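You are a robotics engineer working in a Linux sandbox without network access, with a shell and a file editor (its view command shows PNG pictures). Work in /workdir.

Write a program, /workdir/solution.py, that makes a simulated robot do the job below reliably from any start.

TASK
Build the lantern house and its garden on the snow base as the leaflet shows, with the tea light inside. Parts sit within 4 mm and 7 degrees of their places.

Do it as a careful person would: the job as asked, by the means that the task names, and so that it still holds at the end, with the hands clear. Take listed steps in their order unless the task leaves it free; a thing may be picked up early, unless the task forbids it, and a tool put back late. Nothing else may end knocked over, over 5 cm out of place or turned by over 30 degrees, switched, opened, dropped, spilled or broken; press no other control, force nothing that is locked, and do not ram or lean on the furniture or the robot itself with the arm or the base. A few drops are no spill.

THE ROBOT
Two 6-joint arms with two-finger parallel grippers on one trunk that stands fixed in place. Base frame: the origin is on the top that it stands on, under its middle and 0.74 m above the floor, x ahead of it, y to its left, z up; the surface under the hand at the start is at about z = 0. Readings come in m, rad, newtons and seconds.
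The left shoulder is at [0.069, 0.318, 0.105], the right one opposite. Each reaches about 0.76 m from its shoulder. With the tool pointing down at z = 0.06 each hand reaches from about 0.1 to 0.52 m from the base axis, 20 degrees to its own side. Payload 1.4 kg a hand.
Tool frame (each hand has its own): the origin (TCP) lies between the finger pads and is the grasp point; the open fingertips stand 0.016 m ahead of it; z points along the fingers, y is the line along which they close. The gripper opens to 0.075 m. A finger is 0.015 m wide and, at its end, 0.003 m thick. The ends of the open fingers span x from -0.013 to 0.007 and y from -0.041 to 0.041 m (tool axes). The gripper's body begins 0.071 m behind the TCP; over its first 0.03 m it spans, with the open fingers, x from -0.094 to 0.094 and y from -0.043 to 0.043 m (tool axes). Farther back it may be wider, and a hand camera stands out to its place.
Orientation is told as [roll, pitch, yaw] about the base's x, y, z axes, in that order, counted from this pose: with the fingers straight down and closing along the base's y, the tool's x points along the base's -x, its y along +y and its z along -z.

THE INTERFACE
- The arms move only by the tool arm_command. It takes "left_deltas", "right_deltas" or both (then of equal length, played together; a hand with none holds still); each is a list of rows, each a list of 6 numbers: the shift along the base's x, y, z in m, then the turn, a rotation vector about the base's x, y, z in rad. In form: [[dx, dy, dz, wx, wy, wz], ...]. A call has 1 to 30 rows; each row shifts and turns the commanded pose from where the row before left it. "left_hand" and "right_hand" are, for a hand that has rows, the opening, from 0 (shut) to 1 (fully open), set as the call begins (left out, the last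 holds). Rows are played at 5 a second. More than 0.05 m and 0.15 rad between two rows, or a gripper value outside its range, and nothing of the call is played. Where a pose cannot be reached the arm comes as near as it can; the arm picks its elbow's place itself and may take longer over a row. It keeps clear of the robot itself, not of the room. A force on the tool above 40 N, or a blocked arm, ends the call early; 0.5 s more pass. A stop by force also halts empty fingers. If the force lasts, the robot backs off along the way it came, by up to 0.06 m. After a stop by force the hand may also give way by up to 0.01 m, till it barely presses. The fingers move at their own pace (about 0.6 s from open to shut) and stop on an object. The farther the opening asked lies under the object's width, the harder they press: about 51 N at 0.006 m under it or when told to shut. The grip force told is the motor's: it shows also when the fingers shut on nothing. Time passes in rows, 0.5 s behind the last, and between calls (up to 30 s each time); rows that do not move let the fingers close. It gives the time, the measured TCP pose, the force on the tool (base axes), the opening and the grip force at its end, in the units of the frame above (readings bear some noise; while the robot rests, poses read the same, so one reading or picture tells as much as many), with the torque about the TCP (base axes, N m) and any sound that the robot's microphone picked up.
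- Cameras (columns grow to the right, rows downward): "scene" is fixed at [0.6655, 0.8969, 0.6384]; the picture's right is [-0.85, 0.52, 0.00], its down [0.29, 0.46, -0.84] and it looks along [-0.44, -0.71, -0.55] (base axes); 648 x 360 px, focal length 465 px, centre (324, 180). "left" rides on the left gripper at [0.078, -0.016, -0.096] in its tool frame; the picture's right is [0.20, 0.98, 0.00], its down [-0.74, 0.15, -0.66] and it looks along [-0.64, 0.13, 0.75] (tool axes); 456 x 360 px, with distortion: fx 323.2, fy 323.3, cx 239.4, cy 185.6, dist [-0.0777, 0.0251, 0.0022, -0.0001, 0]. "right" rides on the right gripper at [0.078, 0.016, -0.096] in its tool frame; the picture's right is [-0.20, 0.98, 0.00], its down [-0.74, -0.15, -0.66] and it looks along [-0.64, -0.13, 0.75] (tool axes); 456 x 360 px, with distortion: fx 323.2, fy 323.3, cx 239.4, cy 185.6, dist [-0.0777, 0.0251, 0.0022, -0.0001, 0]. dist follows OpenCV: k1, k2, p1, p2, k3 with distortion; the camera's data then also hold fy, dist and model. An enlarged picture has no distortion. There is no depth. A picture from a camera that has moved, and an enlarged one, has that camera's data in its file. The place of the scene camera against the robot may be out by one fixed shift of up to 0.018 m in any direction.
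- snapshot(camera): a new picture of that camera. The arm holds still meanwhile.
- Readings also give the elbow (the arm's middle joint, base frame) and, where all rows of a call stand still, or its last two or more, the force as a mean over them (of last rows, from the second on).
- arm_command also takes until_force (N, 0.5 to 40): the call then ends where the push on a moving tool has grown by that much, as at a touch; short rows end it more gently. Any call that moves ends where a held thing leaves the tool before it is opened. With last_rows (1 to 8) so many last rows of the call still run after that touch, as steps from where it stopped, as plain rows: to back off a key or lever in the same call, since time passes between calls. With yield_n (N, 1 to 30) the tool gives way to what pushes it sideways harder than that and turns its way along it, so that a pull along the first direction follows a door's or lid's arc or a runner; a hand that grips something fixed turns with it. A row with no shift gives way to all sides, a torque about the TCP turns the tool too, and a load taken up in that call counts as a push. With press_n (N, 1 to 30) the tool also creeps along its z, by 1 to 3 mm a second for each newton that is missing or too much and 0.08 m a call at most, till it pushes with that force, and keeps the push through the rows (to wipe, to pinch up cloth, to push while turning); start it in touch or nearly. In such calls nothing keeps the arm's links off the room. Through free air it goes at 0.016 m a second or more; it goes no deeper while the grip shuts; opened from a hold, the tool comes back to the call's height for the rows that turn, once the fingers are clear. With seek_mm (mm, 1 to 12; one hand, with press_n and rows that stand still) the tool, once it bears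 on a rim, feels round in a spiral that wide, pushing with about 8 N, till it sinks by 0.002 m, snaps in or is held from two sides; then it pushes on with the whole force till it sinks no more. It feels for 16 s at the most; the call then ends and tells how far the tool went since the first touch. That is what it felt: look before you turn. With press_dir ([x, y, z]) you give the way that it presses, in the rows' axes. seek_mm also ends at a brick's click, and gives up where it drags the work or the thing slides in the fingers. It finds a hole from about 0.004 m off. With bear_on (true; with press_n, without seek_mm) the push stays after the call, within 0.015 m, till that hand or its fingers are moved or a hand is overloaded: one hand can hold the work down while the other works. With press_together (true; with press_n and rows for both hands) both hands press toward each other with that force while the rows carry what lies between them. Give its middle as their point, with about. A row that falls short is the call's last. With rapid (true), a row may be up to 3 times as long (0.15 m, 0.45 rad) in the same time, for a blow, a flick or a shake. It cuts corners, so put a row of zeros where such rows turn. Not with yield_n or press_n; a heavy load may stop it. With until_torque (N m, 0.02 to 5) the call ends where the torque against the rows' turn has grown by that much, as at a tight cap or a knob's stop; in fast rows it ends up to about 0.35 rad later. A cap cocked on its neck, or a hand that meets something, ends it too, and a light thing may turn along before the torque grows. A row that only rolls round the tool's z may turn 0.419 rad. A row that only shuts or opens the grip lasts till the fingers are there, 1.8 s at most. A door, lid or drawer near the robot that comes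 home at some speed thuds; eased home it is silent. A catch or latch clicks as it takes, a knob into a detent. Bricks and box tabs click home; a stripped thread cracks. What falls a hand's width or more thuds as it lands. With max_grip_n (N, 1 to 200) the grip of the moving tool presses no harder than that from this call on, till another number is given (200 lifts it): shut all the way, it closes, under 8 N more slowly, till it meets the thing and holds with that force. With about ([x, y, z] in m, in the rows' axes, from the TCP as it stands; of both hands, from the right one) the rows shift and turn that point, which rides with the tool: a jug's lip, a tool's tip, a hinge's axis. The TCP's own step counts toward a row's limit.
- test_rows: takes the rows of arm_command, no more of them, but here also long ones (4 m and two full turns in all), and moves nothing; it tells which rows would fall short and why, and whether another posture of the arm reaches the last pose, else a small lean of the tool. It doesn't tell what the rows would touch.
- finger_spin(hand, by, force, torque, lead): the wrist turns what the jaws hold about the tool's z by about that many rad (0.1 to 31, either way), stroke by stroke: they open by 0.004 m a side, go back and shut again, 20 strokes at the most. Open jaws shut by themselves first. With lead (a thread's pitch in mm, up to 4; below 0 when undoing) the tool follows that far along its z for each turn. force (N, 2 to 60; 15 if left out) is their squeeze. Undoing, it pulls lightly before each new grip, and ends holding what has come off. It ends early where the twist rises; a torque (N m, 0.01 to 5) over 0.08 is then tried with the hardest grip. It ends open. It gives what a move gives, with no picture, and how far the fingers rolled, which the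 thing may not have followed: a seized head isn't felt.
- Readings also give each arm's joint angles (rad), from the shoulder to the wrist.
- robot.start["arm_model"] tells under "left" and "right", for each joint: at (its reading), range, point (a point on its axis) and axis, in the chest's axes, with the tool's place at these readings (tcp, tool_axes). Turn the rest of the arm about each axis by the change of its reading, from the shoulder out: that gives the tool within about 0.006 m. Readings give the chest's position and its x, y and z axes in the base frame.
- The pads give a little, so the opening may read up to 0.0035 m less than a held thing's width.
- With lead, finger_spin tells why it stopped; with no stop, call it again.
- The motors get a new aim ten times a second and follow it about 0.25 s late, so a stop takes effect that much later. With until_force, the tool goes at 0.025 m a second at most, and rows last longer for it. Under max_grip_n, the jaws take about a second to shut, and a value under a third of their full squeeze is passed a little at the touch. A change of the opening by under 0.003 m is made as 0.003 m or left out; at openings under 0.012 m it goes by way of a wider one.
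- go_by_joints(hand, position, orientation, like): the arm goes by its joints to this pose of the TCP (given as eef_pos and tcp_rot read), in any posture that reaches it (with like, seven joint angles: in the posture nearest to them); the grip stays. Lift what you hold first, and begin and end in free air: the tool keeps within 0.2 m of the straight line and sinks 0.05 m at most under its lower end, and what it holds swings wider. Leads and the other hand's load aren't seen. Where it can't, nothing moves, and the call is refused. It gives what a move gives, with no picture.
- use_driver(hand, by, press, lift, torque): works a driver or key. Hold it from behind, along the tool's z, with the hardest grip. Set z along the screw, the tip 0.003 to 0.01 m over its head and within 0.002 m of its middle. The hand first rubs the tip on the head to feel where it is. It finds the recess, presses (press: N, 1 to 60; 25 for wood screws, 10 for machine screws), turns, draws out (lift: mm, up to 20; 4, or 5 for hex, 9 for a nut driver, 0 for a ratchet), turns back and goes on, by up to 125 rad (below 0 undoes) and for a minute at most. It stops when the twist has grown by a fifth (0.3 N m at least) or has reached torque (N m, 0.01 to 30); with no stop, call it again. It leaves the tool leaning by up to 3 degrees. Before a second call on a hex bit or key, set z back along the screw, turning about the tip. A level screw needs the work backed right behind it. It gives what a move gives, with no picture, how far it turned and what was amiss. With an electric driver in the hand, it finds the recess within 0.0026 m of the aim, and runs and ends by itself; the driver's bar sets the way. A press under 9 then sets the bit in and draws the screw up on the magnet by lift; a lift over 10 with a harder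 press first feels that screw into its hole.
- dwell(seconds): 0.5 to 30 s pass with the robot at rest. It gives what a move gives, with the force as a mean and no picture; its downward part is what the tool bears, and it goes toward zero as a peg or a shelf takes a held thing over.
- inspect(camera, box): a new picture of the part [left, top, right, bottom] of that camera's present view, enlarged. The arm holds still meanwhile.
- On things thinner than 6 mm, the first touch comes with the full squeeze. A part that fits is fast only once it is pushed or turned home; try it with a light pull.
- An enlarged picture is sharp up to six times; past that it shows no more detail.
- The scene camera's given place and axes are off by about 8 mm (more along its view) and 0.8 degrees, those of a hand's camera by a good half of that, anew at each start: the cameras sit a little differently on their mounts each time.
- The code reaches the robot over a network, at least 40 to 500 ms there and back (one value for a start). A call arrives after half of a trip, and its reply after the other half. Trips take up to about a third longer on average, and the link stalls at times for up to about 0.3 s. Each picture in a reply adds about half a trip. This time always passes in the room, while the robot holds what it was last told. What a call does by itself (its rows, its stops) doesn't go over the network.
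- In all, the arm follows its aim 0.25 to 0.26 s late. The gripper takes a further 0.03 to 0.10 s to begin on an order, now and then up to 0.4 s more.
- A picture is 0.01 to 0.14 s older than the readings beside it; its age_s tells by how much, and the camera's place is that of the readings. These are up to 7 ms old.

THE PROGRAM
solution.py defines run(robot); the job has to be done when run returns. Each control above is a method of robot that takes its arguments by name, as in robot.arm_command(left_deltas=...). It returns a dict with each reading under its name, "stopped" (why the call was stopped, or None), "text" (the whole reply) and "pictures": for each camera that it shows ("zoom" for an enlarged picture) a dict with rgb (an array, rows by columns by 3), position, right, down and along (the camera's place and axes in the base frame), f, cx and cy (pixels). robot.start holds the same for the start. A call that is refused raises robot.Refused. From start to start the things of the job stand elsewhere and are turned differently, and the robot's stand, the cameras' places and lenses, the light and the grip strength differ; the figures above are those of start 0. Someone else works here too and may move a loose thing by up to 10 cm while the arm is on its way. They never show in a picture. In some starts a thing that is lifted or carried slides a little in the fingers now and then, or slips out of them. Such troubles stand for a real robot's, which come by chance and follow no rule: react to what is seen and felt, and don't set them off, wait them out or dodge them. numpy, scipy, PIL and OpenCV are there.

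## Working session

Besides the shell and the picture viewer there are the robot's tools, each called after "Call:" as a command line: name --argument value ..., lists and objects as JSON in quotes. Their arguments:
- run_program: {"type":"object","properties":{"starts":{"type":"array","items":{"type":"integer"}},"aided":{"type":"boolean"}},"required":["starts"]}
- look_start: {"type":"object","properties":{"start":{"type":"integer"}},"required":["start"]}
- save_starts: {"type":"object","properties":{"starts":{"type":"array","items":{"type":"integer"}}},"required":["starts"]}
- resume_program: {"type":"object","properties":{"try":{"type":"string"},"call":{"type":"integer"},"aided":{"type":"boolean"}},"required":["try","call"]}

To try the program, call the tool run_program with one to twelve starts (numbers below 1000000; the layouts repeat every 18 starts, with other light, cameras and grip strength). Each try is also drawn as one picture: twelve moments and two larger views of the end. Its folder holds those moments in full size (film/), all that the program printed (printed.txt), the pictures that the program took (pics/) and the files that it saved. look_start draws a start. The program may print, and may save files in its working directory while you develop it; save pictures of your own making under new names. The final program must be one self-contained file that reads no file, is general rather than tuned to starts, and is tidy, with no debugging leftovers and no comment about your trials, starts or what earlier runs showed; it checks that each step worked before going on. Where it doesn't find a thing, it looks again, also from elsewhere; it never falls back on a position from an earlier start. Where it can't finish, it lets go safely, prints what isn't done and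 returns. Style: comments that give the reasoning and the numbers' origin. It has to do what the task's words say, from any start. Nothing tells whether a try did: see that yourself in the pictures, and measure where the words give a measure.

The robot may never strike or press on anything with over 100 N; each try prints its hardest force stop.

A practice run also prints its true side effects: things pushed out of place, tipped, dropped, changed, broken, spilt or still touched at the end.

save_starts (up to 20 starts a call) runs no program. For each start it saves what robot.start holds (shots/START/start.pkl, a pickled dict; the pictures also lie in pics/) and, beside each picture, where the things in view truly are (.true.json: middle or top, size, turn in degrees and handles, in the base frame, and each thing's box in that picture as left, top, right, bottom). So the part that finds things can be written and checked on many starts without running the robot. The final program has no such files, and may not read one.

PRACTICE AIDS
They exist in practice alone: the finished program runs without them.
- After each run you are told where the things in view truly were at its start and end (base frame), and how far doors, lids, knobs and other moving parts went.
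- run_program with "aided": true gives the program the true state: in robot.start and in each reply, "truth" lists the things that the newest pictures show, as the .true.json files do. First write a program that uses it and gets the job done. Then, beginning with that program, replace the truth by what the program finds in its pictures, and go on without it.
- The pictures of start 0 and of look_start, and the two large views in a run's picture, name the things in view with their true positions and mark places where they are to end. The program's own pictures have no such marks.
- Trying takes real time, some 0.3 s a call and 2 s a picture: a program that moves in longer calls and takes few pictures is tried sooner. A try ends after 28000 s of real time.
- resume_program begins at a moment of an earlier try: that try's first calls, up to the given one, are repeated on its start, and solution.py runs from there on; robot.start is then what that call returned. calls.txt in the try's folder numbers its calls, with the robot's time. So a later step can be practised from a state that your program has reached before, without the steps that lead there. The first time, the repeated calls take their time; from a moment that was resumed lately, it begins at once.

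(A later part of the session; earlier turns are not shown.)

```bash
cd /workdir; python dev/sum.py 040 | cut -c1-220 | head -330
```

```text
== 040_start101
  survey:  finds 9
 snowman 361 189 1560   left 4.2 1 20 PASS True | grips 2 dabs 3 wide 2 | [ 0.  0. -0.] foot 0.01 tilt 0 yaw -3
 end 488 245 1646       [] | grips 0 dabs 0 wide 0 |
         BUILT
         cpu 253 calls 495 pics 183 MB 1646
== 040_start54
  survey:  finds 9
 roof 209 127 1540      left 2.7 0 -20 | grips 1 dabs 4 wide 1 | [0. 1. 1.] foot 0.073 tilt 0 yaw 90
         WATCH 238 red gable (array([0.303, 0.334, 0.07 ]), 0) -> [0.307 0.337 0.07 ] 5 131.0
         WATCH 239 red gable (array([0.307, 0.337, 0.07 ]), 5) -> [0.304 0.334 0.07 ] 0 131.0
 chimney 258 148 1540   left 4.3 0 35 | grips 1 dabs 1 wide 0 | [0. 3. 1.] foot 0.141 tilt 0 yaw -5
         ! 266 None ["left hand out of reach, approached as far as the arm can: row 3 (row 3: the a
         the left arm stopped: a pose was out of reach; trying again
         ! 275 None ["left hand out of reach, approached as far as the arm can: row 3 (row 3: the a
         the left arm stopped: a pose was out of reach; trying again
         resync [-2.2 -1.8  3.1 -1.2  1.1 -1.5]
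 star 374 189 1593      left 3.7 0 0 | grips 1 dabs 1 wide 0 | [1. 3. 0.] foot 0.01 tilt 2 yaw 0
 snowman 406 196 1593   left 0.6 0 0 | grips 1 dabs 2 wide 0 | [ 0. -0. -0.] foot 0.01 tilt 0 yaw -2
         WATCH 431 star (array([0.355, 0.257, 0.067]), 2) -> [0.359 0.257 0.067] 1 131.0
         WATCH 435 star (array([0.359, 0.257, 0.067]), 1) -> [0.356 0.257 0.067] 1 131.0
 hat 477 222 1593       left 3.6 0 -5 | grips 1 dabs 8 wide 0 | [-1.  1.  1.] foot 0.076 tilt 2 yaw -130
 end 544 261 1593       [] | grips 0 dabs 0 wide 1 |
         BUILT
         cpu 268 calls 551 pics 196 MB 1593
== 040_start90
  survey:  finds 9
 roof 209 131 1565      left 3.0 0 -20 | grips 2 dabs 2 wide 0 | [-1.  3.  1.] foot 0.073 tilt 0 yaw 90
         examined False [-3.3  0.5 -0.1  0.3  0.2  0.3]
         examined True [-2.5  0.6  0.1  0.4  0.1 -0.2]
 chimney 280 159 1565   right 9.4 0 -60 | grips 1 dabs 1 wide 0 |
         ! 288 None ["left hand out of reach, approached as far as the arm can: row 3 (row 3: the a
         the left arm stopped: a pose was out of reach; trying again
         ! 298 None ["left hand out of reach, approached as far as the arm can: row 6 (row 6: the a
         the left arm stopped: a pose was out of reach; trying again
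         ! 307 None ["left hand out of reach, approached as far as the arm can: row 6 (row 6: the a
         the left arm stopped: a pose was out of reach; trying again
         WATCH 347 roof (array([0.27 , 0.304, 0.113]), 0) -> [0.276 0.31  0.113] 0 -49.0
         idth + SPARE, 3)
== 040_start92
  survey:  finds 9
 right wall 116 98 1537 left 1.7 0 -15 | grips 1 dabs 7 wide 0 | [-0.  0.  1.] foot 0.011 tilt 0 yaw 180
 white gable 190 126 1562 left 4.1 1 -30 | grips 1 dabs 1 wide 0 | [-0.  1. -0.] foot 0.011 tilt 0 yaw -180
         WATCH 200 white gable (array([0.553, 0.377, 0.066]), 0) -> [0.553 0.377 0.069] 0 -124.0
 fence 426 222 1565     left 3.4 0 -25 | grips 2 dabs 3 wide 2 | [-0.  2.  0.] foot 0.011 tilt 0 yaw -180
 end 519 269 1624       [] | grips 0 dabs 0 wide 1 |
         BUILT
         cpu 283 calls 526 pics 194 MB 1624
== 040_start95
  survey:  finds 9
 white gable 178 123 1535 left 3.0 1 -10 | grips 1 dabs 10 wide 0 | [ 0.  0. -0.] foot 0.011 tilt 0 yaw 0
 roof 230 141 1535      left 1.9 0 -15 | grips 1 dabs 1 wide 0 | [-0. -3.  1.] foot 0.073 tilt 0 yaw -90
 chimney 260 153 1535   left 1.4 0 -30 | grips 1 dabs 1 wide 0 | [ 0. -1.  1.] foot 0.141 tilt 0 yaw 168
         WATCH 286 roof (array([0.344, 0.17 , 0.113]), 0) -> [0.346 0.168 0.113] 0 -136.0
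 small tree 323 175 1585 left 4.8 0 10 PASS True | grips 2 dabs 3 wide 0 | [-0.  0.  1.] foot 0.01 tilt 0 yaw -124
         WATCH 333 small tree (array([0.035, 0.127, 0.013]), 102) -> [0.038 0.127 0.014] 103 176.0
 fence 451 220 1585     left 1.4 0 -15 | grips 1 dabs 10 wide 0 | [-0.  1.  0.] foot 0.011 tilt 0 yaw 0
 end 541 251 1650       [] | grips 0 dabs 0 wide 0 |
         BUILT
         cpu 257 calls 548 pics 193 MB 1650
== 040_start99
  survey:  finds 10
 red gable 157 117 641  left 2.1 1 -15 | grips 1 dabs 7 wide 1 | [ 0. -1. -0.] foot 0.011 tilt 0 yaw -1
 roof 233 147 819       right 3.9 0 -20 | grips 2 dabs 1 wide 1 | [-0. -1.  1.] foot 0.073 tilt 0 yaw -91
         WATCH 241 roof (array([0.468, 0.036, 0.04 ]), 0) -> [ 0.482 -0.063  0.04 ] 0 -89.0
         the fingers missed the roof; trying again
         the roof is not where it was; trying again
 end 532 278 1588       [] | grips 0 dabs 0 wide 1 |
         TROUBLE parts have come out of place
         cpu 287 calls 541 pics 200 MB 1588
```

```bash
cd /workdir; sed -n '/mark roof/,$p' runs/040_start90/log.txt | cut -c1-260; echo ------; sed -n '/mark end/,$p' runs/040_start99/log.txt | cut -c1-260; grep -n "mark" runs/040_start99/log.txt
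```

```text
# mark roof 209 131 1565
  plan left 2.7 0 -20 
   track l roof  0.95 321 [-1.6 -6.2  0.2] [-0.3  0.1 -0.4]
  plan left 2.7 0 -20 
   track l roof  0.88 209 [-0.3  1.3 -0.8] [ 0.1  0.1 -0.1]
  grip [ 0.4 -0.7 -0.2  0.1  0.  -0.2] gap 17.5 18.0
   track l base  0.63 59 [ 2.5  3.7 -0.1] [ 0.  -0.1  0.3]
  watch 200 0.0 0.92 0.3 [-0.18 -0.87 -0.47] 0.47
   track l base  0.65 60 [-0.1  0.1 -0.1] [ 0. -0. -0.]
   track r base  0.75 281 [-3.9 -0.8 -3. ] [0.3 0.  0.2]
   track r roof  0.88 194 [-0.8  0.5 -0.3] [ 0.2  0.6 -0.1]
   track l roof  0.85 175 [0.4 0.3 0.6] [ 0.1 -0.1  0.2]
   fused [-0.2 -0.2  0.5 -0.2  0.4  0.1] [-0.4  0.5 -0.1  0.3  0.3 -0. ] 0.8
   = foot [ 6.   0.6 21. ] true-est [0. 0. 0.] tilt 1 0.3
# mark over roof 224 138 1565
   track l base  0.93 79 [ 0.3 -1.1 -0.5] [ 0.2 -0.   0. ]
   track r base  0.79 254 [ 0.3 -0.2 -0.3] [ 0.1  0.1 -0. ]
   track r roof  0.9 198 [-0.3 -0.2  0.2] [0.4 0.5 0.1]
   track l roof  0.85 176 [0.2 0.1 0.3] [ 0.1 -0.2  0. ]
   fused [-0.3 -0.3  0.5 -0.   0.3  0.1] [-0.1  0.   0.   0.4  0.4 -0. ] 0.7
   = foot [-0.5 -1.   3.9] true-est [ 0.  1. -0.] tilt 0 0.4
   dab [-0. -0.  0.] [ 3.2 -2.  -5.3] [ 0.9  0.6 -0.8]
     on [ 3.2 -2.1 -5.8] [ 0.1 -0.5  3.2]
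   track l base  0.94 102 [-0.1  0.5  0.2] [-0.1  0.  -0. ]
   track r base  0.8 217 [ 0.3 -0.1 -0.4] [ 0.1  0.1 -0.1]
   track r roof  0.88 195 [-0.3  0.2  0.5] [ 0.2  0.5 -0.1]
   track l roof  0.85 175 [0.  0.2 0.2] [ 0.1 -0.1  0. ]
   fused [-0.3 -0.2  0.6 -0.2  0.3  0. ] [-0.1  0.2  0.1  0.4  0.3 -0.1] 0.8
   = foot [ 2.8 -1.1 -5.7] true-est [1. 0. 0.] tilt 1 1.3
   home True [ 2.8 -1.1  1.3] [ 0.1 -0.5  3.2]
   track l base  0.92 77 [ 1.  -0.7  0.6] [-0.  -0.  -0.1]
   track r base  0.75 80 [ 0.3 -0.2  0. ] [ 0.  0. -0.]
   track r roof  0.98 229 [-2.8 -1.5  0.3] [ 0.3  0.5 -0.1]
   track l roof  0.95 214 [-2.4 -1.6 -0.5] [-0.1 -0.2  0. ]
   fused [-0.3 -0.1  0.8 -0.1  0.4  0.1] [-0.1  0.2  0.1  0.5  0.4 -0.2] 0.9
   = foot [ 3.2 -0.4 -6.7] true-est [1. 0. 0.] tilt 0 0.3
   sits False [-3.2  0.5  0.3 -0.1  0.1  0.1]
   track l base  0.9 99 [-2.7  0.1 -0.8] [-0.   0.2  0.2]
   track r base  0.91 176 [-3.5  0.2 -3.1] [0.1 0.2 0.2]
   track l roof  0.95 218 [-2.2 -2.4  0.7] [-0.3 -0.1  0.2]
   track r roof  0.97 193 [-0.8  0.7 -0.8] [0.4 0.5 0. ]
   examined False [-3.3  0.5 -0.1  0.3  0.2  0.3]
  plan left 3.0 0 -20 
   track l base  0.71 46 [-2.8 -1.2 -0.5] [-0.  0. -0.]
   track l roof  0.97 185 [ 1.3 -0.8  0.5] [-0.7 -0.3 -0.2]
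  plan left 3.0 0 -20 
   track l base  0.94 293 [1.7 2.  0.7] [ 0.3 -0.2  0.1]
  grip [ 0.3 -0.3  0.1  0.1  0.1  0.1] gap 17.5 18.0
   track l base  0.61 55 [-0.4 -0.1 -0.2] [ 0.  -0.1  0.1]
  watch 200 0.0 1.0 0.41 [ 0.01 -0.86 -0.5 ] 0.58
   track l base  0.61 55 [-0.1 -0.  -0. ] [ 0. -0. -0.]
   track r base  0.71 297 [-3.7 -1.5 -2.8] [0.  0.1 0.1]
   track r roof  0.88 235 [-1.1  0.6 -0.4] [0.5 0.5 0.1]
   track l roof  0.86 178 [0.6 0.2 0.5] [-0.4 -0.2  0.3]
   fused [-0.2 -0.2  0.3 -0.   0.2  0.1] [-0.2  0.3 -0.1  0.1  0.1  0.1] 0.4
   = foot [ 0.7 -1.1 19.9] true-est [0. 0. 1.] tilt 1 0.5
# mark over roof 259 152 1565
   track l base  0.93 80 [ 0.2 -0.9 -0. ] [ 0.2 -0.1 -0.1]
   track r base  0.83 247 [ 0.4 -0.1  0.1] [ 0.1 -0.  -0. ]
   track r roof  0.88 233 [-0.3 -0.2  0.1] [0.1 0.2 0.2]
   track l roof  0.85 176 [0.  0.1 0.2] [ 0.1 -0.1 -0. ]
   fused [-0.3 -0.3  0.3 -0.   0.2  0.1] [-0.1  0.  -0.1  0.1  0.1  0.1] 0.5
   = foot [-0.5 -0.2  4.6] true-est [ 1.  1. -0.] tilt 0 0.3
   dab [0.  0.1 0. ] [ 2.8 -2.2 -4.6] [ 0.5 -0.3 -0.4]
     on [ 2.9 -1.6 -6.6] [0.2 0.3 1.8]
   track l base  0.93 100 [-0.2  1.  -0.1] [-0.1 -0.   0.1]
   track r base  0.78 208 [ 0.3  0.  -0. ] [ 0.1  0.  -0. ]
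   track r roof  0.88 227 [-0.4  0.2  0.3] [0.  0.2 0.1]
   track l roof  0.85 176 [-0.   0.1  0.2] [ 0.1 -0.1  0. ]
   fused [-0.4 -0.3  0.6 -0.1  0.2  0.1] [-0.3  0.3 -0.1  0.1  0.1  0.1] 0.6
   = foot [ 2.8 -0.6 -5.9] true-est [0. 1. 0.] tilt 1 1.2
   home True [ 2.8 -0.6  1.1] [0.2 0.3 1.8]
   track l base  0.93 77 [ 0.8 -1.   0.5] [-0.1 -0.1 -0.1]
   track r base  0.78 97 [ 0.5 -0.   0.3] [ 0.1  0.  -0. ]
   track r roof  0.94 263 [-2.8 -1.2 -0. ] [ 0.2  0.3 -0.1]
   track l roof  0.95 214 [-2.3 -1.7 -0.3] [-0.1 -0.2 -0.2]
   fused [-0.2 -0.1  0.5 -0.   0.3  0.1] [-0.3  0.6 -0.2  0.3  0.2 -0. ] 0.6
   = foot [ 3.1 -0.3 -6.7] true-est [-0.  1.  0.] tilt 0 0.3
   sits False [-3.1  0.4  0.3 -0.1 -0.  -0.1]
   track l base  0.39 22 [-2.7 -2.1 -0.8] [-0.   0.1 -0.1]
   track r base  0.9 183 [-4.4  0.  -2.5] [0.3 0.1 0.3]
   track r roof  0.91 256 [-2.6 -1.   0. ] [ 0.3  0.4 -0.2]
   examined True [-2.5  0.6  0.1  0.4  0.1 -0.2]
  TRUE [-1.  3.  1.] foot 0.073 tilt 0 yaw 90 base [0.28, 0.32] 131.0
# mark chimney 280 159 1565
  plan left 4.1 0 -15 
   track l chimney  0.81 73 [ 6.2 -3.9 -0. ] [-0.5  0.1  0.3]
  plan left 2.6 0 -20 
   track l chimney  0.83 83 [-1.2 -1.9  0.3] [-0.2 -0.1  0. ]
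  ! 288 None ["left hand out of reach, approached as far as the arm can: row 3 (row 3: the arm would meet the robot's body; short by 0.006 m and 0.0 rad)"]
the left arm stopped: a pose was out of reach; trying again
  plan left 3.7 0 -15 
   track l chimney  0.69 46 [ 0.7  3.3 -0.1] [ 0.1  0.1 -0. ]
  plan left 4.3 0 35 
   track l chimney  0.73 55 [-0.6  0.4 -0.4] [-0.1  0.  -0. ]
  ! 298 None ["left hand out of reach, approached as far as the arm can: row 6 (row 6: the arm would meet the robot's body; short by 0.005 m and 0.0 rad)"]
the left arm stopped: a pose was out of reach; trying again
  plan left 7.0 0 40 
   track l chimney  0.71 50 [-1.4  0.3 -0.3] [-0.1  0.   0.1]
  plan left 7.2 0 40 
   track l chimney  0.76 57 [ 1.  -0.1 -0.1] [ 0.   0.2 -0. ]
  ! 307 None ["left hand out of reach, approached as far as the arm can: row 6 (row 6: the arm would meet the robot's body; short by 0.004 m and 0.0 rad)"]
the left arm stopped: a pose was out of reach; trying again
  plan right 12.0 0 -35 RELAY
   track r chimney  0.8 80 [-1.7  4.1 -0.2] [-0.1 -0.1  0.1]
  plan right 10.9 0 -60 
   track r chimney  0.75 86 [-1.8 -3.1  4.1] [ 0.5 -0.2 -0. ]
  plan right 9.4 0 -60 
   track r chimney  0.74 85 [ 0.4 -0.3  0.5] [ 0.2 -0.   0. ]
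  grip [ 0.7 -0.6  0.5 -0.   0.  -0.2] gap 19.1 20.8
   track r base  0.0 0 [0. 0. 0.] [0. 0. 0.]
   track r base  0.85 167 [-3.1  0.5 -2.3] [0.1 0.3 0.1]
  watch 1 0.33 1.0 0.23 [-0.99  0.14  0.02] -0.4
   track r base  0.91 63 [-0.8 -2.6 -1.1] [-0.   0.  -0.4]
   track l base  0.74 304 [-0.7  0.7  2.7] [ 1.  -0.7  0.9]
   track r roof  0.91 63 [-0.1 -0.   0. ] [ 0.  0. -0.]
   track l roof  0.92 199 [-1.1 -1.2 -0.3] [-0.7  0.9 -0.5]
   track l chimney  0.8 70 [ 1.1  1.  -2.2] [-0.3 -0.1  0. ]
   track r chimney  0.84 58 [-0.5 -0.1  1.8] [ 0.2 -0.4 -0.1]
   fused [ 0.2  0.2 -0.1 -0.4  0.2  0.2] [-0.  -1.1 -1.7 -0.3  0.   0. ] 0.6
   = foot [-5.6 -1.9 20.7] true-est [ 3. -0.  0.] tilt 3 2.1
# mark over chimney 333 179 1565
   track r base  0.91 98 [ 0.2 -0.3  0.2] [-0.1 -0.  -0.1]
   track l base  0.72 253 [-0.5  0.1  0.9] [ 0.1 -0.   0.1]
   track r roof  0.92 98 [ 0.  -0.1  0. ] [-0. -0.  0.]
   track l roof  0.92 178 [-1.1 -1.7 -1.3] [-0.7  0.9 -0.6]
   track l chimney  0.81 70 [-0.1 -1.  -1.9] [-0.4  0.1  0. ]
   track r chimney  0.84 59 [-0.1 -0.   0.2] [-0.  -0.2  0. ]
   fused [-0.1 -0.1 -0.  -0.3  0.1  0. ] [-0.1 -1.2 -1.9 -0.3 -0.   0. ] 0.6
   = foot [0.2 0.1 5.3] true-est [ 3. -0. -1.] tilt 1 0.3
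   dab [-0.  0.  0.] [ 0.4  0.2 -6.7] [-0.6 -0.3  0.2]
     on [ -0.9  -0.6 -11.4] [1.  1.4 1.6]
     on [ -1.2  -0.2 -11.6] [0.4 0.5 0.6]
   track r base  0.94 102 [ 0.8  1.2 -0. ] [-0.1  0.   0.1]
   track l base  0.78 256 [ 0.9  0.3 -0.4] [-0.1  0.2 -0.2]
   track r roof  0.94 102 [ 0. -0. -0.] [-0. -0.  0.]
   track l roof  0.91 163 [-0.8 -1.1 -0.9] [-0.5  0.7 -0.4]
   track l chimney  0.62 38 [-0.4 -0.3 -2.6] [2.2 1.4 0. ]
   track r chimney  0.74 26 [-0.1 -0.   0.1] [ 0.1 -0.  -0. ]
   fused [-0.1  0.5 -0.2  0.5  0.2  0.7] [-0.4 -0.9 -2.5  1.7  1.2 -0.6] 1.4
   = foot [ -0.2  -0.1 -11.4] true-est [3. 0. 0.] tilt 1 1.1
   home True [-0.2 -0.1  0.1] [0.4 0.5 0.6]
  WATCH 347 roof (array([0.27 , 0.304, 0.113]), 0) -> [0.276 0.31  0.113] 0 -49.0
idth + SPARE, 3)
    ~~~~~~~~~~~^^^^^^^^^^^^^^^^^^
  File "solution.py", line 1194, in set_gap
    self.send([self.command] * rows, **{self.hand + "_hand": float(np.clip(gap / FULL_GAP, 0, 1))}, **options)
    ~~~~~~~~~^^^^^^^^^^^^^^^^^^^^^^^^^^^^^^^^^^^^^^^^^^^^^^^^^^^^^^^^^^^^^^^^^^^^^^^^^^^^^^^^^^^^^^^^^^^^^^^^^
  File "solution.py", line 1144, in send
    reply = self.robot.arm_command(**{self.hand + "_deltas": rows[first:first + 30]}, **options)
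  File "solution.py", line 2511, in f
    if s.damaged and not globals().get('GO_ON'): raise RuntimeError('damaged '+s.damaged)
                                                 ^^^^^^^^^^^^^^^^^^^^^^^^^^^^^^^^^^^^^^^^
RuntimeError: damaged roof

cpu 182 calls 347 pics 121 MB 1565
------
# mark end 532 278 1588
   track r base  0.87 157 [ 0.6 -0.8  1.7] [-0.1 -0.  -0.1]
   track r base  0.93 177 [-0.6  2.9  0.1] [ 0.3 -0.2 -0.1]
   track r left wall  0.0 0 [-0.  0.  0.] [-0. -0.  0.]
   track r left wall  0.5 6 [-0.1 -0.  -0. ] [ 0.1 -0.   0. ]
   track r right wall  0.9 54 [ 0.1 -0.   0.3] [-0.1 -0.1 -0.2]
   track r right wall  0.85 29 [-1.9 -2.5 -0. ] [ 0.1 -0.1  0.3]
   track r base  0.78 84 [-0.2  0.2 -0.8] [ 0.   0.  -0.2]
   track r base  0.68 86 [ 0.2 -1.3  0.3] [-0.2  0.1 -0.1]
   track r right wall  0.95 88 [0.2 0.2 0.1] [-0.1 -0.2 -0.2]
   track r right wall WIDE 0.92 108 [ 0.5 -2.6  2.8] [0.1 0.4 0.7]
   track r red gable  0.72 73 [0.  0.1 0.2] [-0.1 -0.2  0. ]
   track r red gable  0.81 116 [-0.1  0.2 -0. ] [0.1 0.1 0.1]
   track r white gable  0.71 17 [-0.1  0.1  0. ] [-0. -0. -0.]
   track r white gable  0.0 0 [0. 0. 0.] [0. 0. 0.]
   track r roof  0.89 101 [-0.3  0.5  0.5] [-0.1  0.3 -0.2]
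   track r roof  0.92 204 [-0.1 -0.9 -0. ] [-0.1  0.2  0.2]
   track r chimney  0.81 65 [-0.1  0.2 -0.6] [-0.1  0.  -0. ]
   track r chimney  0.37 7 [ 0.5  1.5 -0. ] [-0.2  0.   0. ]
   track r tall tree  0.0 0 [0. 0. 0.] [0. 0. 0.]
   track r tall tree  0.75 114 [ 0.5 -0.4 -0.1] [-0.1 -0.   0. ]
   track r small tree  0.96 147 [ 0.5  0.5 -0.3] [-0.1  0.1 -0. ]
   track r small tree  0.91 122 [-0.  -0.1 -0. ] [ 0.1  0.  -0. ]
   track r star  0.0 0 [0. 0. 0.] [-0. -0. -0.]
   track r star  0.89 126 [-1.6  0.1 -1.1] [ 0.  -0.9  0. ]
   track r snowman  0.71 95 [-0.4  0.3  0.2] [-0.1  0.3 -0. ]
   track r snowman  0.79 104 [-0.  -1.   0.3] [0.1 0.1 0. ]
   track r fence  0.83 118 [ 1.1 -0.1 -0. ] [-0.   0.5 -0.2]
   track r fence  0.89 142 [1.2 0.4 0.2] [ 0.   0.3 -0.1]
   track r hat  0.83 68 [-0.5  0.  -0.2] [-0.  -0.2 -0. ]
   track r hat  0.81 69 [-0.6 -1.1  0.2] [ 0.3 -0.1 -0. ]
TROUBLE parts have come out of place
cpu 287 calls 541 pics 200 MB 1588
11:# mark tea light 56 86 399
25:# mark over tea light 71 90 539
49:# mark left wall 85 93 539
70:# mark over left wall 103 101 641
95:# mark right wall 119 105 641
110:# mark over right wall 135 112 641
144:# mark red gable 157 117 641
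159:# mark over red gable 172 125 641
202:# mark white gable 202 134 641
217:# mark over white gable 218 140 819
242:# mark roof 233 147 819
269:# mark over roof 274 182 819
291:# mark chimney 289 186 819
308:# mark over chimney 308 194 1588
338:# mark tall tree 322 199 1588
358:# mark over tall tree 342 210 1588
383:# mark small tree 356 214 1588
403:# mark over small tree 375 221 1588
427:# mark star 395 223 1588
443:# mark over star 413 231 1588
475:# mark snowman 434 235 1588
497:# mark over snowman 456 247 1588
525:# mark fence 473 253 1588
540:# mark over fence 487 259 1588
567:# mark hat 503 263 1588
583:# mark over hat 518 272 1588
614:# mark end 532 278 1588
```

```bash
cd /workdir; cat src/h_scene.py
```

```text
# ---------------------------------------------------------------- finding the things

# Joint angles after the first. Surveying, the camera looks down from 0.49 m and the hand stays within 0.21 m of the foot.
SURVEYING = [-0.70, 1.62, 1.44, 1.05, 1.85]
PARKED = [-0.25, 0.75, 0.35, 1.57, 0.0]
SWEEP_END, SWEEP_STEP = 40 * DEG, 35 * DEG
# Big and plain things come first, so that they are not mistaken for the small ones.
SEARCH_ORDER = ("base", "rack", "garden block", "roof", "red gable", "left wall", "right wall", "white gable", "tall tree",
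                "small tree", "tea light", "snowman", "chimney", "star", "fence", "hat")

# Doubts: how far something usually is, and at worst, from where it is thought (mm along, then degrees about, x, y and z).
# They are the misses that the arms' fitted errors leave, and the play of the parts.
UNITS = np.repeat([MM, DEG], 3)
FLAT = [3, 3, 1.5, 0.3, 0.3, 0.7], [10, 10, 2, 0.4, 0.4, 4]                      # a board that lies on the table
OTHER_ARM = [4, 4, 3, 0.5, 0.5, 0.7], [10, 10, 6, 1, 1, 2]                       # the same, seen by the other arm
STILL = [1.5, 1.5, 1, 0.2, 0.2, 0.5], FLAT[1]                                    # the same, seen again from the same place
LOOSE = [3, 3, 1.5, 0.7, 0.7, 3], [6, 6, 2, 4, 4, 10]                            # a part that is to be taken
JUST_SEEN = [1.5, 1.5, 1, 0.5, 0.5, 1], LOOSE[1]
SEATED = [1.5, 1.5, 1, 0.7, 0.7, 0.7], [3, 3, 4, 4, 4, 4]                        # a part against the base
SIDELONG = [3, 3, 3, 2, 2, 1], [6, 6, 6, 8, 8, 4]                                # a part that one camera has seen
OFFERED = [5, 5, 5, 1.5, 1.5, 1.5], [12, 12, 12, 4, 4, 4]                        # a part in the other hand
SLID = [4, 1, 4, 2, 7, 2], [9, 1, 9, 2, 25, 2]                                   # a part in the fingers, in the tool's axes
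HELD = [1.5, 0.4, 1.5, 0.8, 0.8, 0.5], *SLID
DABBED = [1.5, 0.4, 1.5, 0.8, 3, 0.5], *SLID                                     # a round part swivels when it is pushed
SLIDING = [1, 0, 1, 0, 1, 0]                                                     # the ways in which it can move there


class Scene:
    """What is known of the table, and the looks that find it out."""

    def __init__(self, robot):
        self.arms = [Arm(robot, hand) for hand in HANDS]
        self.things = kit()
        self.base, self.leaflet = self.things["base"], self.things["leaflet"]
        self.shots, self.sightings = [], []
        self.parking = {arm: np.r_[max(arm.q[0], 0), PARKED] for arm in self.arms}
        for arm in self.arms:
            self.sightings += Shot(arm, robot.start["pictures"][arm.hand]).sight_fingers()

    def other(self, arm):
        return self.arms[arm is self.arms[0]]

    def bodies(self, but=()):
        return [(t.body, t.pose, 0) for t in self.things.values() if t.placed and t not in but]

    def borne(self, thing):
        """What the thing bears, and where each is in its frame."""
        direct = {t: t.on_host for t in self.things.values() if t.host is thing}
        return {**direct, **{top: T @ on for t, T in direct.items() for top, on in self.borne(t).items()}}

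    def whole(self, thing, parts):
        """The shape of the thing with these of the parts that it bears."""
        pieces = [piece for t, T in self.borne(thing).items() if t in parts for piece in t.body.pieces_at(T)]
        return Body(*thing.body.pieces, *pieces) if pieces else thing.body

    def obstacles(self, arm, but=(), alone=False):
        """Everything that this arm must keep clear of; `alone`, once the other is parked.

        The room's wall is right behind the leaflet."""
        other = self.other(arm)
        fixed = [(MAST, np.eye(4), 0), (FOOT, foot_pose(other.hand), 0), *UNSEEN,
                 *other.as_obstacles(0.015, self.parking[other] if alone else None)]
        if self.leaflet.found:
            fixed.append((WALL, self.leaflet.pose @ spot(0, 290, 0), 0))
        return [(body, T, margin + arm.doubt) for body, T, margin in fixed + self.bodies([arm.load, *but])]

    def travel(self, arm, goal, but=(), rest=1):
        rows = route(arm, arm.q, goal, self.obstacles(arm, but), arm.gap, arm.cargo())
        if rows is None:
            raise Trouble(f"the {arm.hand} arm finds no free way")
        arm.play(rows, rest)

    def park(self, arm):
        if np.abs(arm.q - self.parking[arm]).max() > 0.15:
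            self.travel(arm, self.parking[arm], rest=0)

    def look(self, arm, *window):
        shot = arm.look(*window)
        fixed = [(MAST, np.eye(4))] + [(FOOT, foot_pose(hand)) for hand in HANDS]
        lumps = [apply(T, lump) for body, T in fixed for lump in body.lumps]
        shot.robot_lumps = lumps + arm.lumps() + self.other(arm).lumps()
        if self.base.found:
            top = apply(self.base.pose, self.base.body.top)
            shot.balance(top[~hidden(place_of(shot.pose), top, self.bodies([self.base]))])
        self.shots.append(shot)
        return shot

    def go_to_any(self, arm, postures):
        """Go to the first of these postures that the arm can get to, and tell whether there was one."""
        for q in postures[:3]:
            rows = route(arm, arm.q, q, self.obstacles(arm), arm.gap, arm.cargo())
            if rows is not None:
                arm.play(rows, rest=2)
                return True

    def look_from(self, arm, postures, *window):
        self.park(self.other(arm))
        return self.go_to_any(arm, postures) and self.look(arm, *window)

    def watch(self, arm, points, worth, tool, mount, screens):
        """Send an arm where it sees these points, each of its own worth, across the line of sight of the camera on this
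        tool and best along that tool's closing line. Tells whether it got there."""
        q, shown, lines = viewpoints(arm, points, (0.25, 0.75), self.obstacles(arm) + self.other(arm).as_obstacles(0.035), screens)
        own = unit(place_of(tool @ mount) - points.mean(0))
        prices = norm(lines) - shown @ worth - np.abs(unit(lines) @ tool[:3, 1]) + 2 * (unit(lines) @ own) ** 2
        if not len(q): print("  nowatch", arm.hand)
        else: k = prices.argmin();print("  watch", len(q), shown[k, :30].mean().round(2), shown[k, 30:].mean().round(2), norm(lines[k]).round(2), (unit(lines[k]) @ tool[:3, :3]).round(2), (unit(lines[k]) @ own).round(2))
        return self.go_to_any(arm, q[np.argsort(prices)])

    def first_sweep(self):
        """Nothing is known yet, so each arm draws in over its foot and only turns from there towards the middle."""
        for arm in self.arms:
            q = arm.q
            rise = inverse(arm.hand, stepped(arm.pose, np.r_[0.03 * EZ, turn(2, -SIDE[arm.hand] * q[0])[:3, :3] @ EY * -0.12]))[0]
            arm.play(paced(arm.hand, dense([q, rise, [q[0], -0.5, 1.6, 1.3, *q[4:]], [q[0], *SURVEYING]])))
        for arm in self.arms:
            start = arm.q[0]
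            for swing in np.linspace(start, SWEEP_END, int(np.ceil((SWEEP_END - start) / SWEEP_STEP)) + 1):
                arm.play(paced(arm.hand, dense([arm.q, [swing, *SURVEYING]])), rest=2)
                self.look(arm)
            arm.play(paced(arm.hand, dense([arm.q, [self.parking[arm][0], *SURVEYING], self.parking[arm]])), rest=0)

    def within_reach(self, poses):
        x, y, z = place_of(poses).T
        return (x > -0.15) & (np.hypot(x - arm_foot("left")[0], np.maximum(np.abs(y) - arm_foot("left")[1], 0)) < 0.68)

    def sight_base(self, shot):
        """Find the base in one picture, however the camera may point, and keep what that tells about the arm."""
        def possible(T):
            near = norm(place_of(T) - place_of(self.base.pose)) < 0.12 if self.base.found else self.within_reach(T)
            return near & (np.abs(T[:, 2, 3]) < 0.06) & (tilt_of(T) < 0.15)

        poses = refine([shot], self.base, guesses([shot], self.base.body, self.base.rests, 3000), possible, 0.35, 3)[0]
        starts = [T @ guise for T in poses for guise in self.base.guises] + [self.base.pose] * self.base.found
        fits = [Fit(self.base.body, T, [shot], [0.03] * 3 + [0.1] * 3, shot.pose, (16, 10, 7, 6, 4, 3, 2)) for T in starts]
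        fit = max(fits, key=Fit.merit, default=None)
        if fit and fit.support > 0.75 and fit.count > 170:
            self.sightings.append(Sighting(shot.arm, shot, fit, inverse(shot.arm.hand, shot.reading)[0]))
            self.base.pose = calibrate(self.arms, self.sightings, self.base.pose if self.base.found else fit.pose)
            for each in self.shots:
                each.locate()

    def sighted(self, arm):
        return [s.q for s in self.sightings if s.arm is arm and s.q is not None]

    def calibrate_arm(self, arm, wanted=4):
        """Look at the base from postures that differ as much as may be."""
        wanted += len(self.sighted(arm))
        for _ in range(8):
            points = apply(self.base.pose, self.base.body.top[::3])
            q, shown = views(arm, points, self.obstacles(arm), (0.22, 0.55))
            novelty = cdist(q, np.reshape(self.sighted(arm) + [arm.q], (-1, 6))).min(1)
            shot = self.look_from(arm, q[np.argsort(-np.minimum(shown.mean(1), 0.7) * 6 - np.minimum(novelty, 2))])
            if shot:
                self.sight_base(shot)
            if len(self.sighted(arm)) >= wanted:
                arm.doubt = 0
                return

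    def search(self, thing, shots, possible, rests=None, poses=None):
        """The likeliest pose of a thing, with what it bears, and how well the pictures bear it out.

        It rests on the table, unless other rests or whole poses are given to start from."""
        borne, loose = self.borne(thing), rests is not None or poses is not None
        for shot in shots:
            shot.known = shot.table.copy()
            shot.explain(shot.robot_lumps, (BLACK, SLATE, WHITE))
            for t in self.things.values():
                if t.found and t is not thing and t not in borne:
                    shot.explain([apply(t.pose, lump) for lump in t.body.lumps], None if t.printed else t.body.paints)
        sought = Thing(thing.name, self.whole(thing, borne), guises=2) if borne else thing
        if poses is None:
            poses = guesses(shots, sought.body, rests if loose else sought.rests, 3000 * (1 + 4 * loose))
        poses = refine(shots, sought, poses, possible, loose, 3 + 2 * loose)[0]
        if len(sought.guises) == 2 > len(sought.turns):
            poses = (poses[:2, None] @ sought.guises).reshape(-1, 4, 4)
        best, doubt = (None, 0), [0.01] * 3 + [0.2] * 3 if loose else [0.02, 0.02, 0.002, 0.01, 0.01, 0.2]
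        for T in poses:
            fit = Fit(sought.body, T, shots, doubt, reaches=(8, 6, 4, 3), obstacles=self.bodies([thing, *borne]))
            score = fit.support * agreement(shots, sought.body, fit.pose[None], 0.1 * sought.body.radius)[0]
            if score > best[1]:
                best = fit.pose, score
        return best

    def look_at(self, thing, T, arm=None, towards=None, side=np.zeros(3)):
        """A slanting picture of the thing if it has pose T, from near by or else enlarged.

        If it may be, it is taken by the given arm, not far from its posture `towards`, and from the thing's given side."""
        near = np.array([0.17, 0.27]) + 1.3 * thing.body.radius
        for arms, distances in (([arm] if arm else self.arms, near), (self.arms, (near[0], 0.7))):
            options = []
            for each in arms:
                screens = self.bodies([thing, *self.borne(thing), each.load])
                q, shown, lines = viewpoints(each, apply(T, thing.body.dots), distances, self.obstacles(each, alone=True), screens)
                shown = shown.mean(1)
                way = norm((q - (towards if each is arm else each.q)) * JOINT_LEVER)
                prices = (way + 2 * np.abs(unit(lines)[:, 2] - 0.8) - 2 * shown - 2 * unit(lines) @ T[:3, :3] @ side
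                          + norm(lines) + bool(each.load))
                options += [(price, each, posture) for price, posture in zip(prices[shown > 0.3], q[shown > 0.3])]
            for _, each, posture in sorted(options, key=lambda option: option[0])[:4]:
                shot = self.look_from(each, [posture], apply(T, thing.body.middle[None])[0], thing.body.radius + 0.08)
                if shot:
                    return shot

    def search_fallen(self, thing, shots, possible, tries):
        """The same for a part that may lie or lean anyhow. One try in three finds such a pose; the table is likelier."""
        def free(T):
            dots = apply(T, thing.body.dots)
            room = np.minimum(dots[..., 2].min(1), clearance(dots, np.zeros(dots.shape[1]), others))
            return possible(T) & (room > -7 * MM)

        others = self.bodies([thing, *self.missing()])
        found = [self.search(thing, shots, free, tumbles(thing)) for _ in range(tries)]
        return max([self.search(thing, shots, possible)] + [(T, 0.9 * score) for T, score in found], key=lambda each: each[1])

    def find(self, thing):
        """Search the pictures, and make sure of the best guess from near by; from two sides, if it may have fallen."""
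        def near(T):
            return norm(place_of(T) - place_of(guess)) < thing.body.radius * (1 + fallen) + 0.03

        fallen = bool(thing.grips and thing.placed)
        guess, score = self.search_fallen(thing, self.shots, self.within_reach, 3 * fallen)
        shot = score > 0.02 and self.look_at(thing, guess)
        if not shot:
            return False
        s0 = score
        T, score = self.search_fallen(thing, [shot], near, 4 * fallen)
        s1 = score
        if fallen and score > 0.1:
            second = self.look_at(thing, T, shot.arm, shot.q, unit(np.cross(EZ, place_of(shot.pose) - place_of(T))) @ T[:3, :3])
            T, score = self.search_fallen(thing, [shot, second] if second else [shot], near, 8)
        print("find", thing.name, round(s0, 2), round(s1, 2), round(score, 2), T is not None and (place_of(T).round(3), round(tilt_of(T) / DEG)))
        if score > 0.12:
            line = place_of(shot.pose) - place_of(T)
            thing.put(None, pose(p=fallen * line * thing.sunk_by(T) / line[2]) @ T)
        return thing.found

    def give_up(self, thing):
        thing.lose()
        raise Trouble(f"the {thing.name} is not where it was")

    def missing(self):
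        return [thing for thing in map(self.things.get, SEARCH_ORDER) if thing.root is thing and not thing.found]

    def take_stock(self):
        """Find all that is missing, in the pictures at hand and in as many more as it takes."""
        for thing in self.missing():
            shot = thing.placed and self.look_at(thing, thing.pose)
            if shot and self.track(thing, shot, FLAT, least=0.6):
                thing.lost = False
        for attempt in range(16):
            missing = self.missing()
            if not missing:
                return
            if not any([self.find(thing) for thing in missing]):
                points = self.table_points()
                if missing[0].placed:
                    points = points[norm((points - place_of(missing[0].pose))[:, :2]) < 0.15 + 0.05 * attempt]
                self.look_around(points)
        raise Trouble(f"the {missing[0].name} is nowhere to be seen")

    def find_leaflet(self, shots):
        """It faces the base. Pale walls and floors look much like it, so one search alone may go astray."""
        def possible(T):
            x, y, _ = place_of(inv(T) @ self.base.pose).T
            return self.within_reach(T) & (np.abs(x) < -y)

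        self.leaflet.pose = max((self.search(self.leaflet, shots, possible) for _ in range(4)), key=lambda found: found[1])[0]

    def survey(self):
        self.first_sweep()
        for shot in self.shots:
            self.sight_base(shot)
        if not self.base.found:
            raise Trouble("the base is nowhere to be seen")
        self.find_leaflet([shot for shot in self.shots if self.sighted(shot.arm)])
        for arm in self.arms:
            self.calibrate_arm(arm)
        self.find_leaflet(self.shots)
        if not self.leaflet.found:
            raise Trouble("the leaflet is nowhere to be seen")
        self.take_stock()

    def fit(self, thing, shot, doubts, frame=None, least=0.4, rider=None, hints=()):
        """Fit a thing near where it is thought to be, along with the plates in its slots and another rider, if given.

        Gives False if it is not there, and None if too little of it is in view to say. It is off by about the first of the
        doubts unless a later one explains the picture well, and better; they hold about its foot unless a frame is given."""
        frame = pose(p=place_of(thing.pose)) if frame is None else frame
        roofed = self.things["roof"].host is thing           # the roof may make the walls lean
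        riders = [t for t in self.borne(thing) if t.name in SLOTS and not roofed or t is rider]
        body, screens = self.whole(thing, riders), self.bodies([thing, *riders]) + self.other(shot.arm).as_obstacles(0)
        zoom = np.clip(shot.lens.focal[0] / norm(place_of(shot.pose) - place_of(frame)) / 1600, 1, shot.lens.focal[0] / 300)
        best, enough = None, max(30, 500 * thing.body.radius)
        for doubt, count, good, wider in zip(doubts * UNITS, (3, 9, 9), (0.7, 0.55, 0), (1, 1.7, 2.2)):
            starts = [thing.pose, *hints, *moved(thing.pose, doubt * RANDOM.normal(size=(count, 6)), frame)]
            fit = max((Fit(body, thing.pose, [shot], doubt, frame, (8, 6, 4, 3, 2), screens, T, wider * zoom) for T in starts), key=Fit.merit)
            if best is None or fit.merit() > 1.2 * best.merit() and fit.support > 0.6 and fit.count > enough:
                best, wide = fit, best is not None
            if best.support > good or best.expected < enough:  # in a sliver, a wide look takes a shadow's edge for the thing's
                break
        fit = best
        d = step_between(np.eye(4), inv(frame) @ fit.pose @ inv(thing.pose) @ frame)
        print("   track", shot.arm.hand[0], thing.name, "WIDE" * wide, round(fit.support, 2), fit.count, (d[:3] / MM).round(1), (d[3:] / DEG).round(1))
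        shot.fits = getattr(shot, "fits", []) + [(t.name, inv(shot.pose) @ fit.pose @ T, fit.support) for t, T in {thing: np.eye(4), **self.borne(thing)}.items() if t is thing or t in riders]
        if best.expected < enough:
            return best if best.support > 0.7 else None
        return best.support > least and best

    def track(self, thing, shot, *args, **options):
        """Move the thing to where the picture shows it."""
        fit = self.fit(thing, shot, *args, **options)
        if fit:
            thing.pose = fit.pose
        return fit

    def anchor(self, thing, shot, *args, **options):
        """Move the picture's camera till it shows the thing where that is thought to be."""
        fit = self.fit(thing, shot, *args, **options)
        if fit:
            shot.pose = thing.pose @ inv(fit.pose) @ shot.pose
        return fit

    def table_points(self):
        """Places on the table, within reach, where a loose thing could stand. The leaflet's stand begins at its foot."""
        x, y = combinations(np.arange(-0.1, 0.72, 0.03), np.arange(-0.69, 0.7, 0.03))
        points = np.stack([x, y, 0.02 + 0 * x], 1)
        taken = UNSEEN + [(WALL, self.leaflet.pose @ spot(0, y, 0), 0) for y in (290, 600)] + [(MAST, np.eye(4), 0)]
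        taken += [(STAND, self.leaflet.pose, 0)] + [(FOOT, foot_pose(hand), 0) for hand in HANDS]
        return points[self.within_reach(pose(p=points)) & (clearance(points[:, None], np.zeros(1), taken) > 0.01)]

    def look_around(self, points):
        """Take the picture that shows most of those points that the pictures at hand show least.

        A point that proved to be hidden is wanted less too, as it may be hidden from everywhere."""
        wanted = np.ones(len(points))
        for shot in self.shots:
            eye = place_of(shot.pose)
            covered = hidden(eye, points + 0.01 * EZ, self.bodies() + [(MAST, np.eye(4), 0)])
            wanted *= 1 - shot.shows(shot.pixels(points)) * np.clip(1.8 - 2.4 * norm(points - eye), 0, 0.9) * (1 - 0.4 * covered)
        options = []
        for arm in self.arms:
            q, shown = views(arm, points, self.obstacles(arm), (0.3, 0.45))
            gain = (shown @ wanted) * (1 if self.shots[-1].arm is arm else 0.8)
            if len(q) and not arm.doubt:
                options.append((gain.max(), arm, q[np.argsort(-gain)]))
        for _, arm, postures in sorted(options, key=lambda option: -option[0]):
            shot = self.look_from(arm, postures)
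            if shot:
                return shot
```

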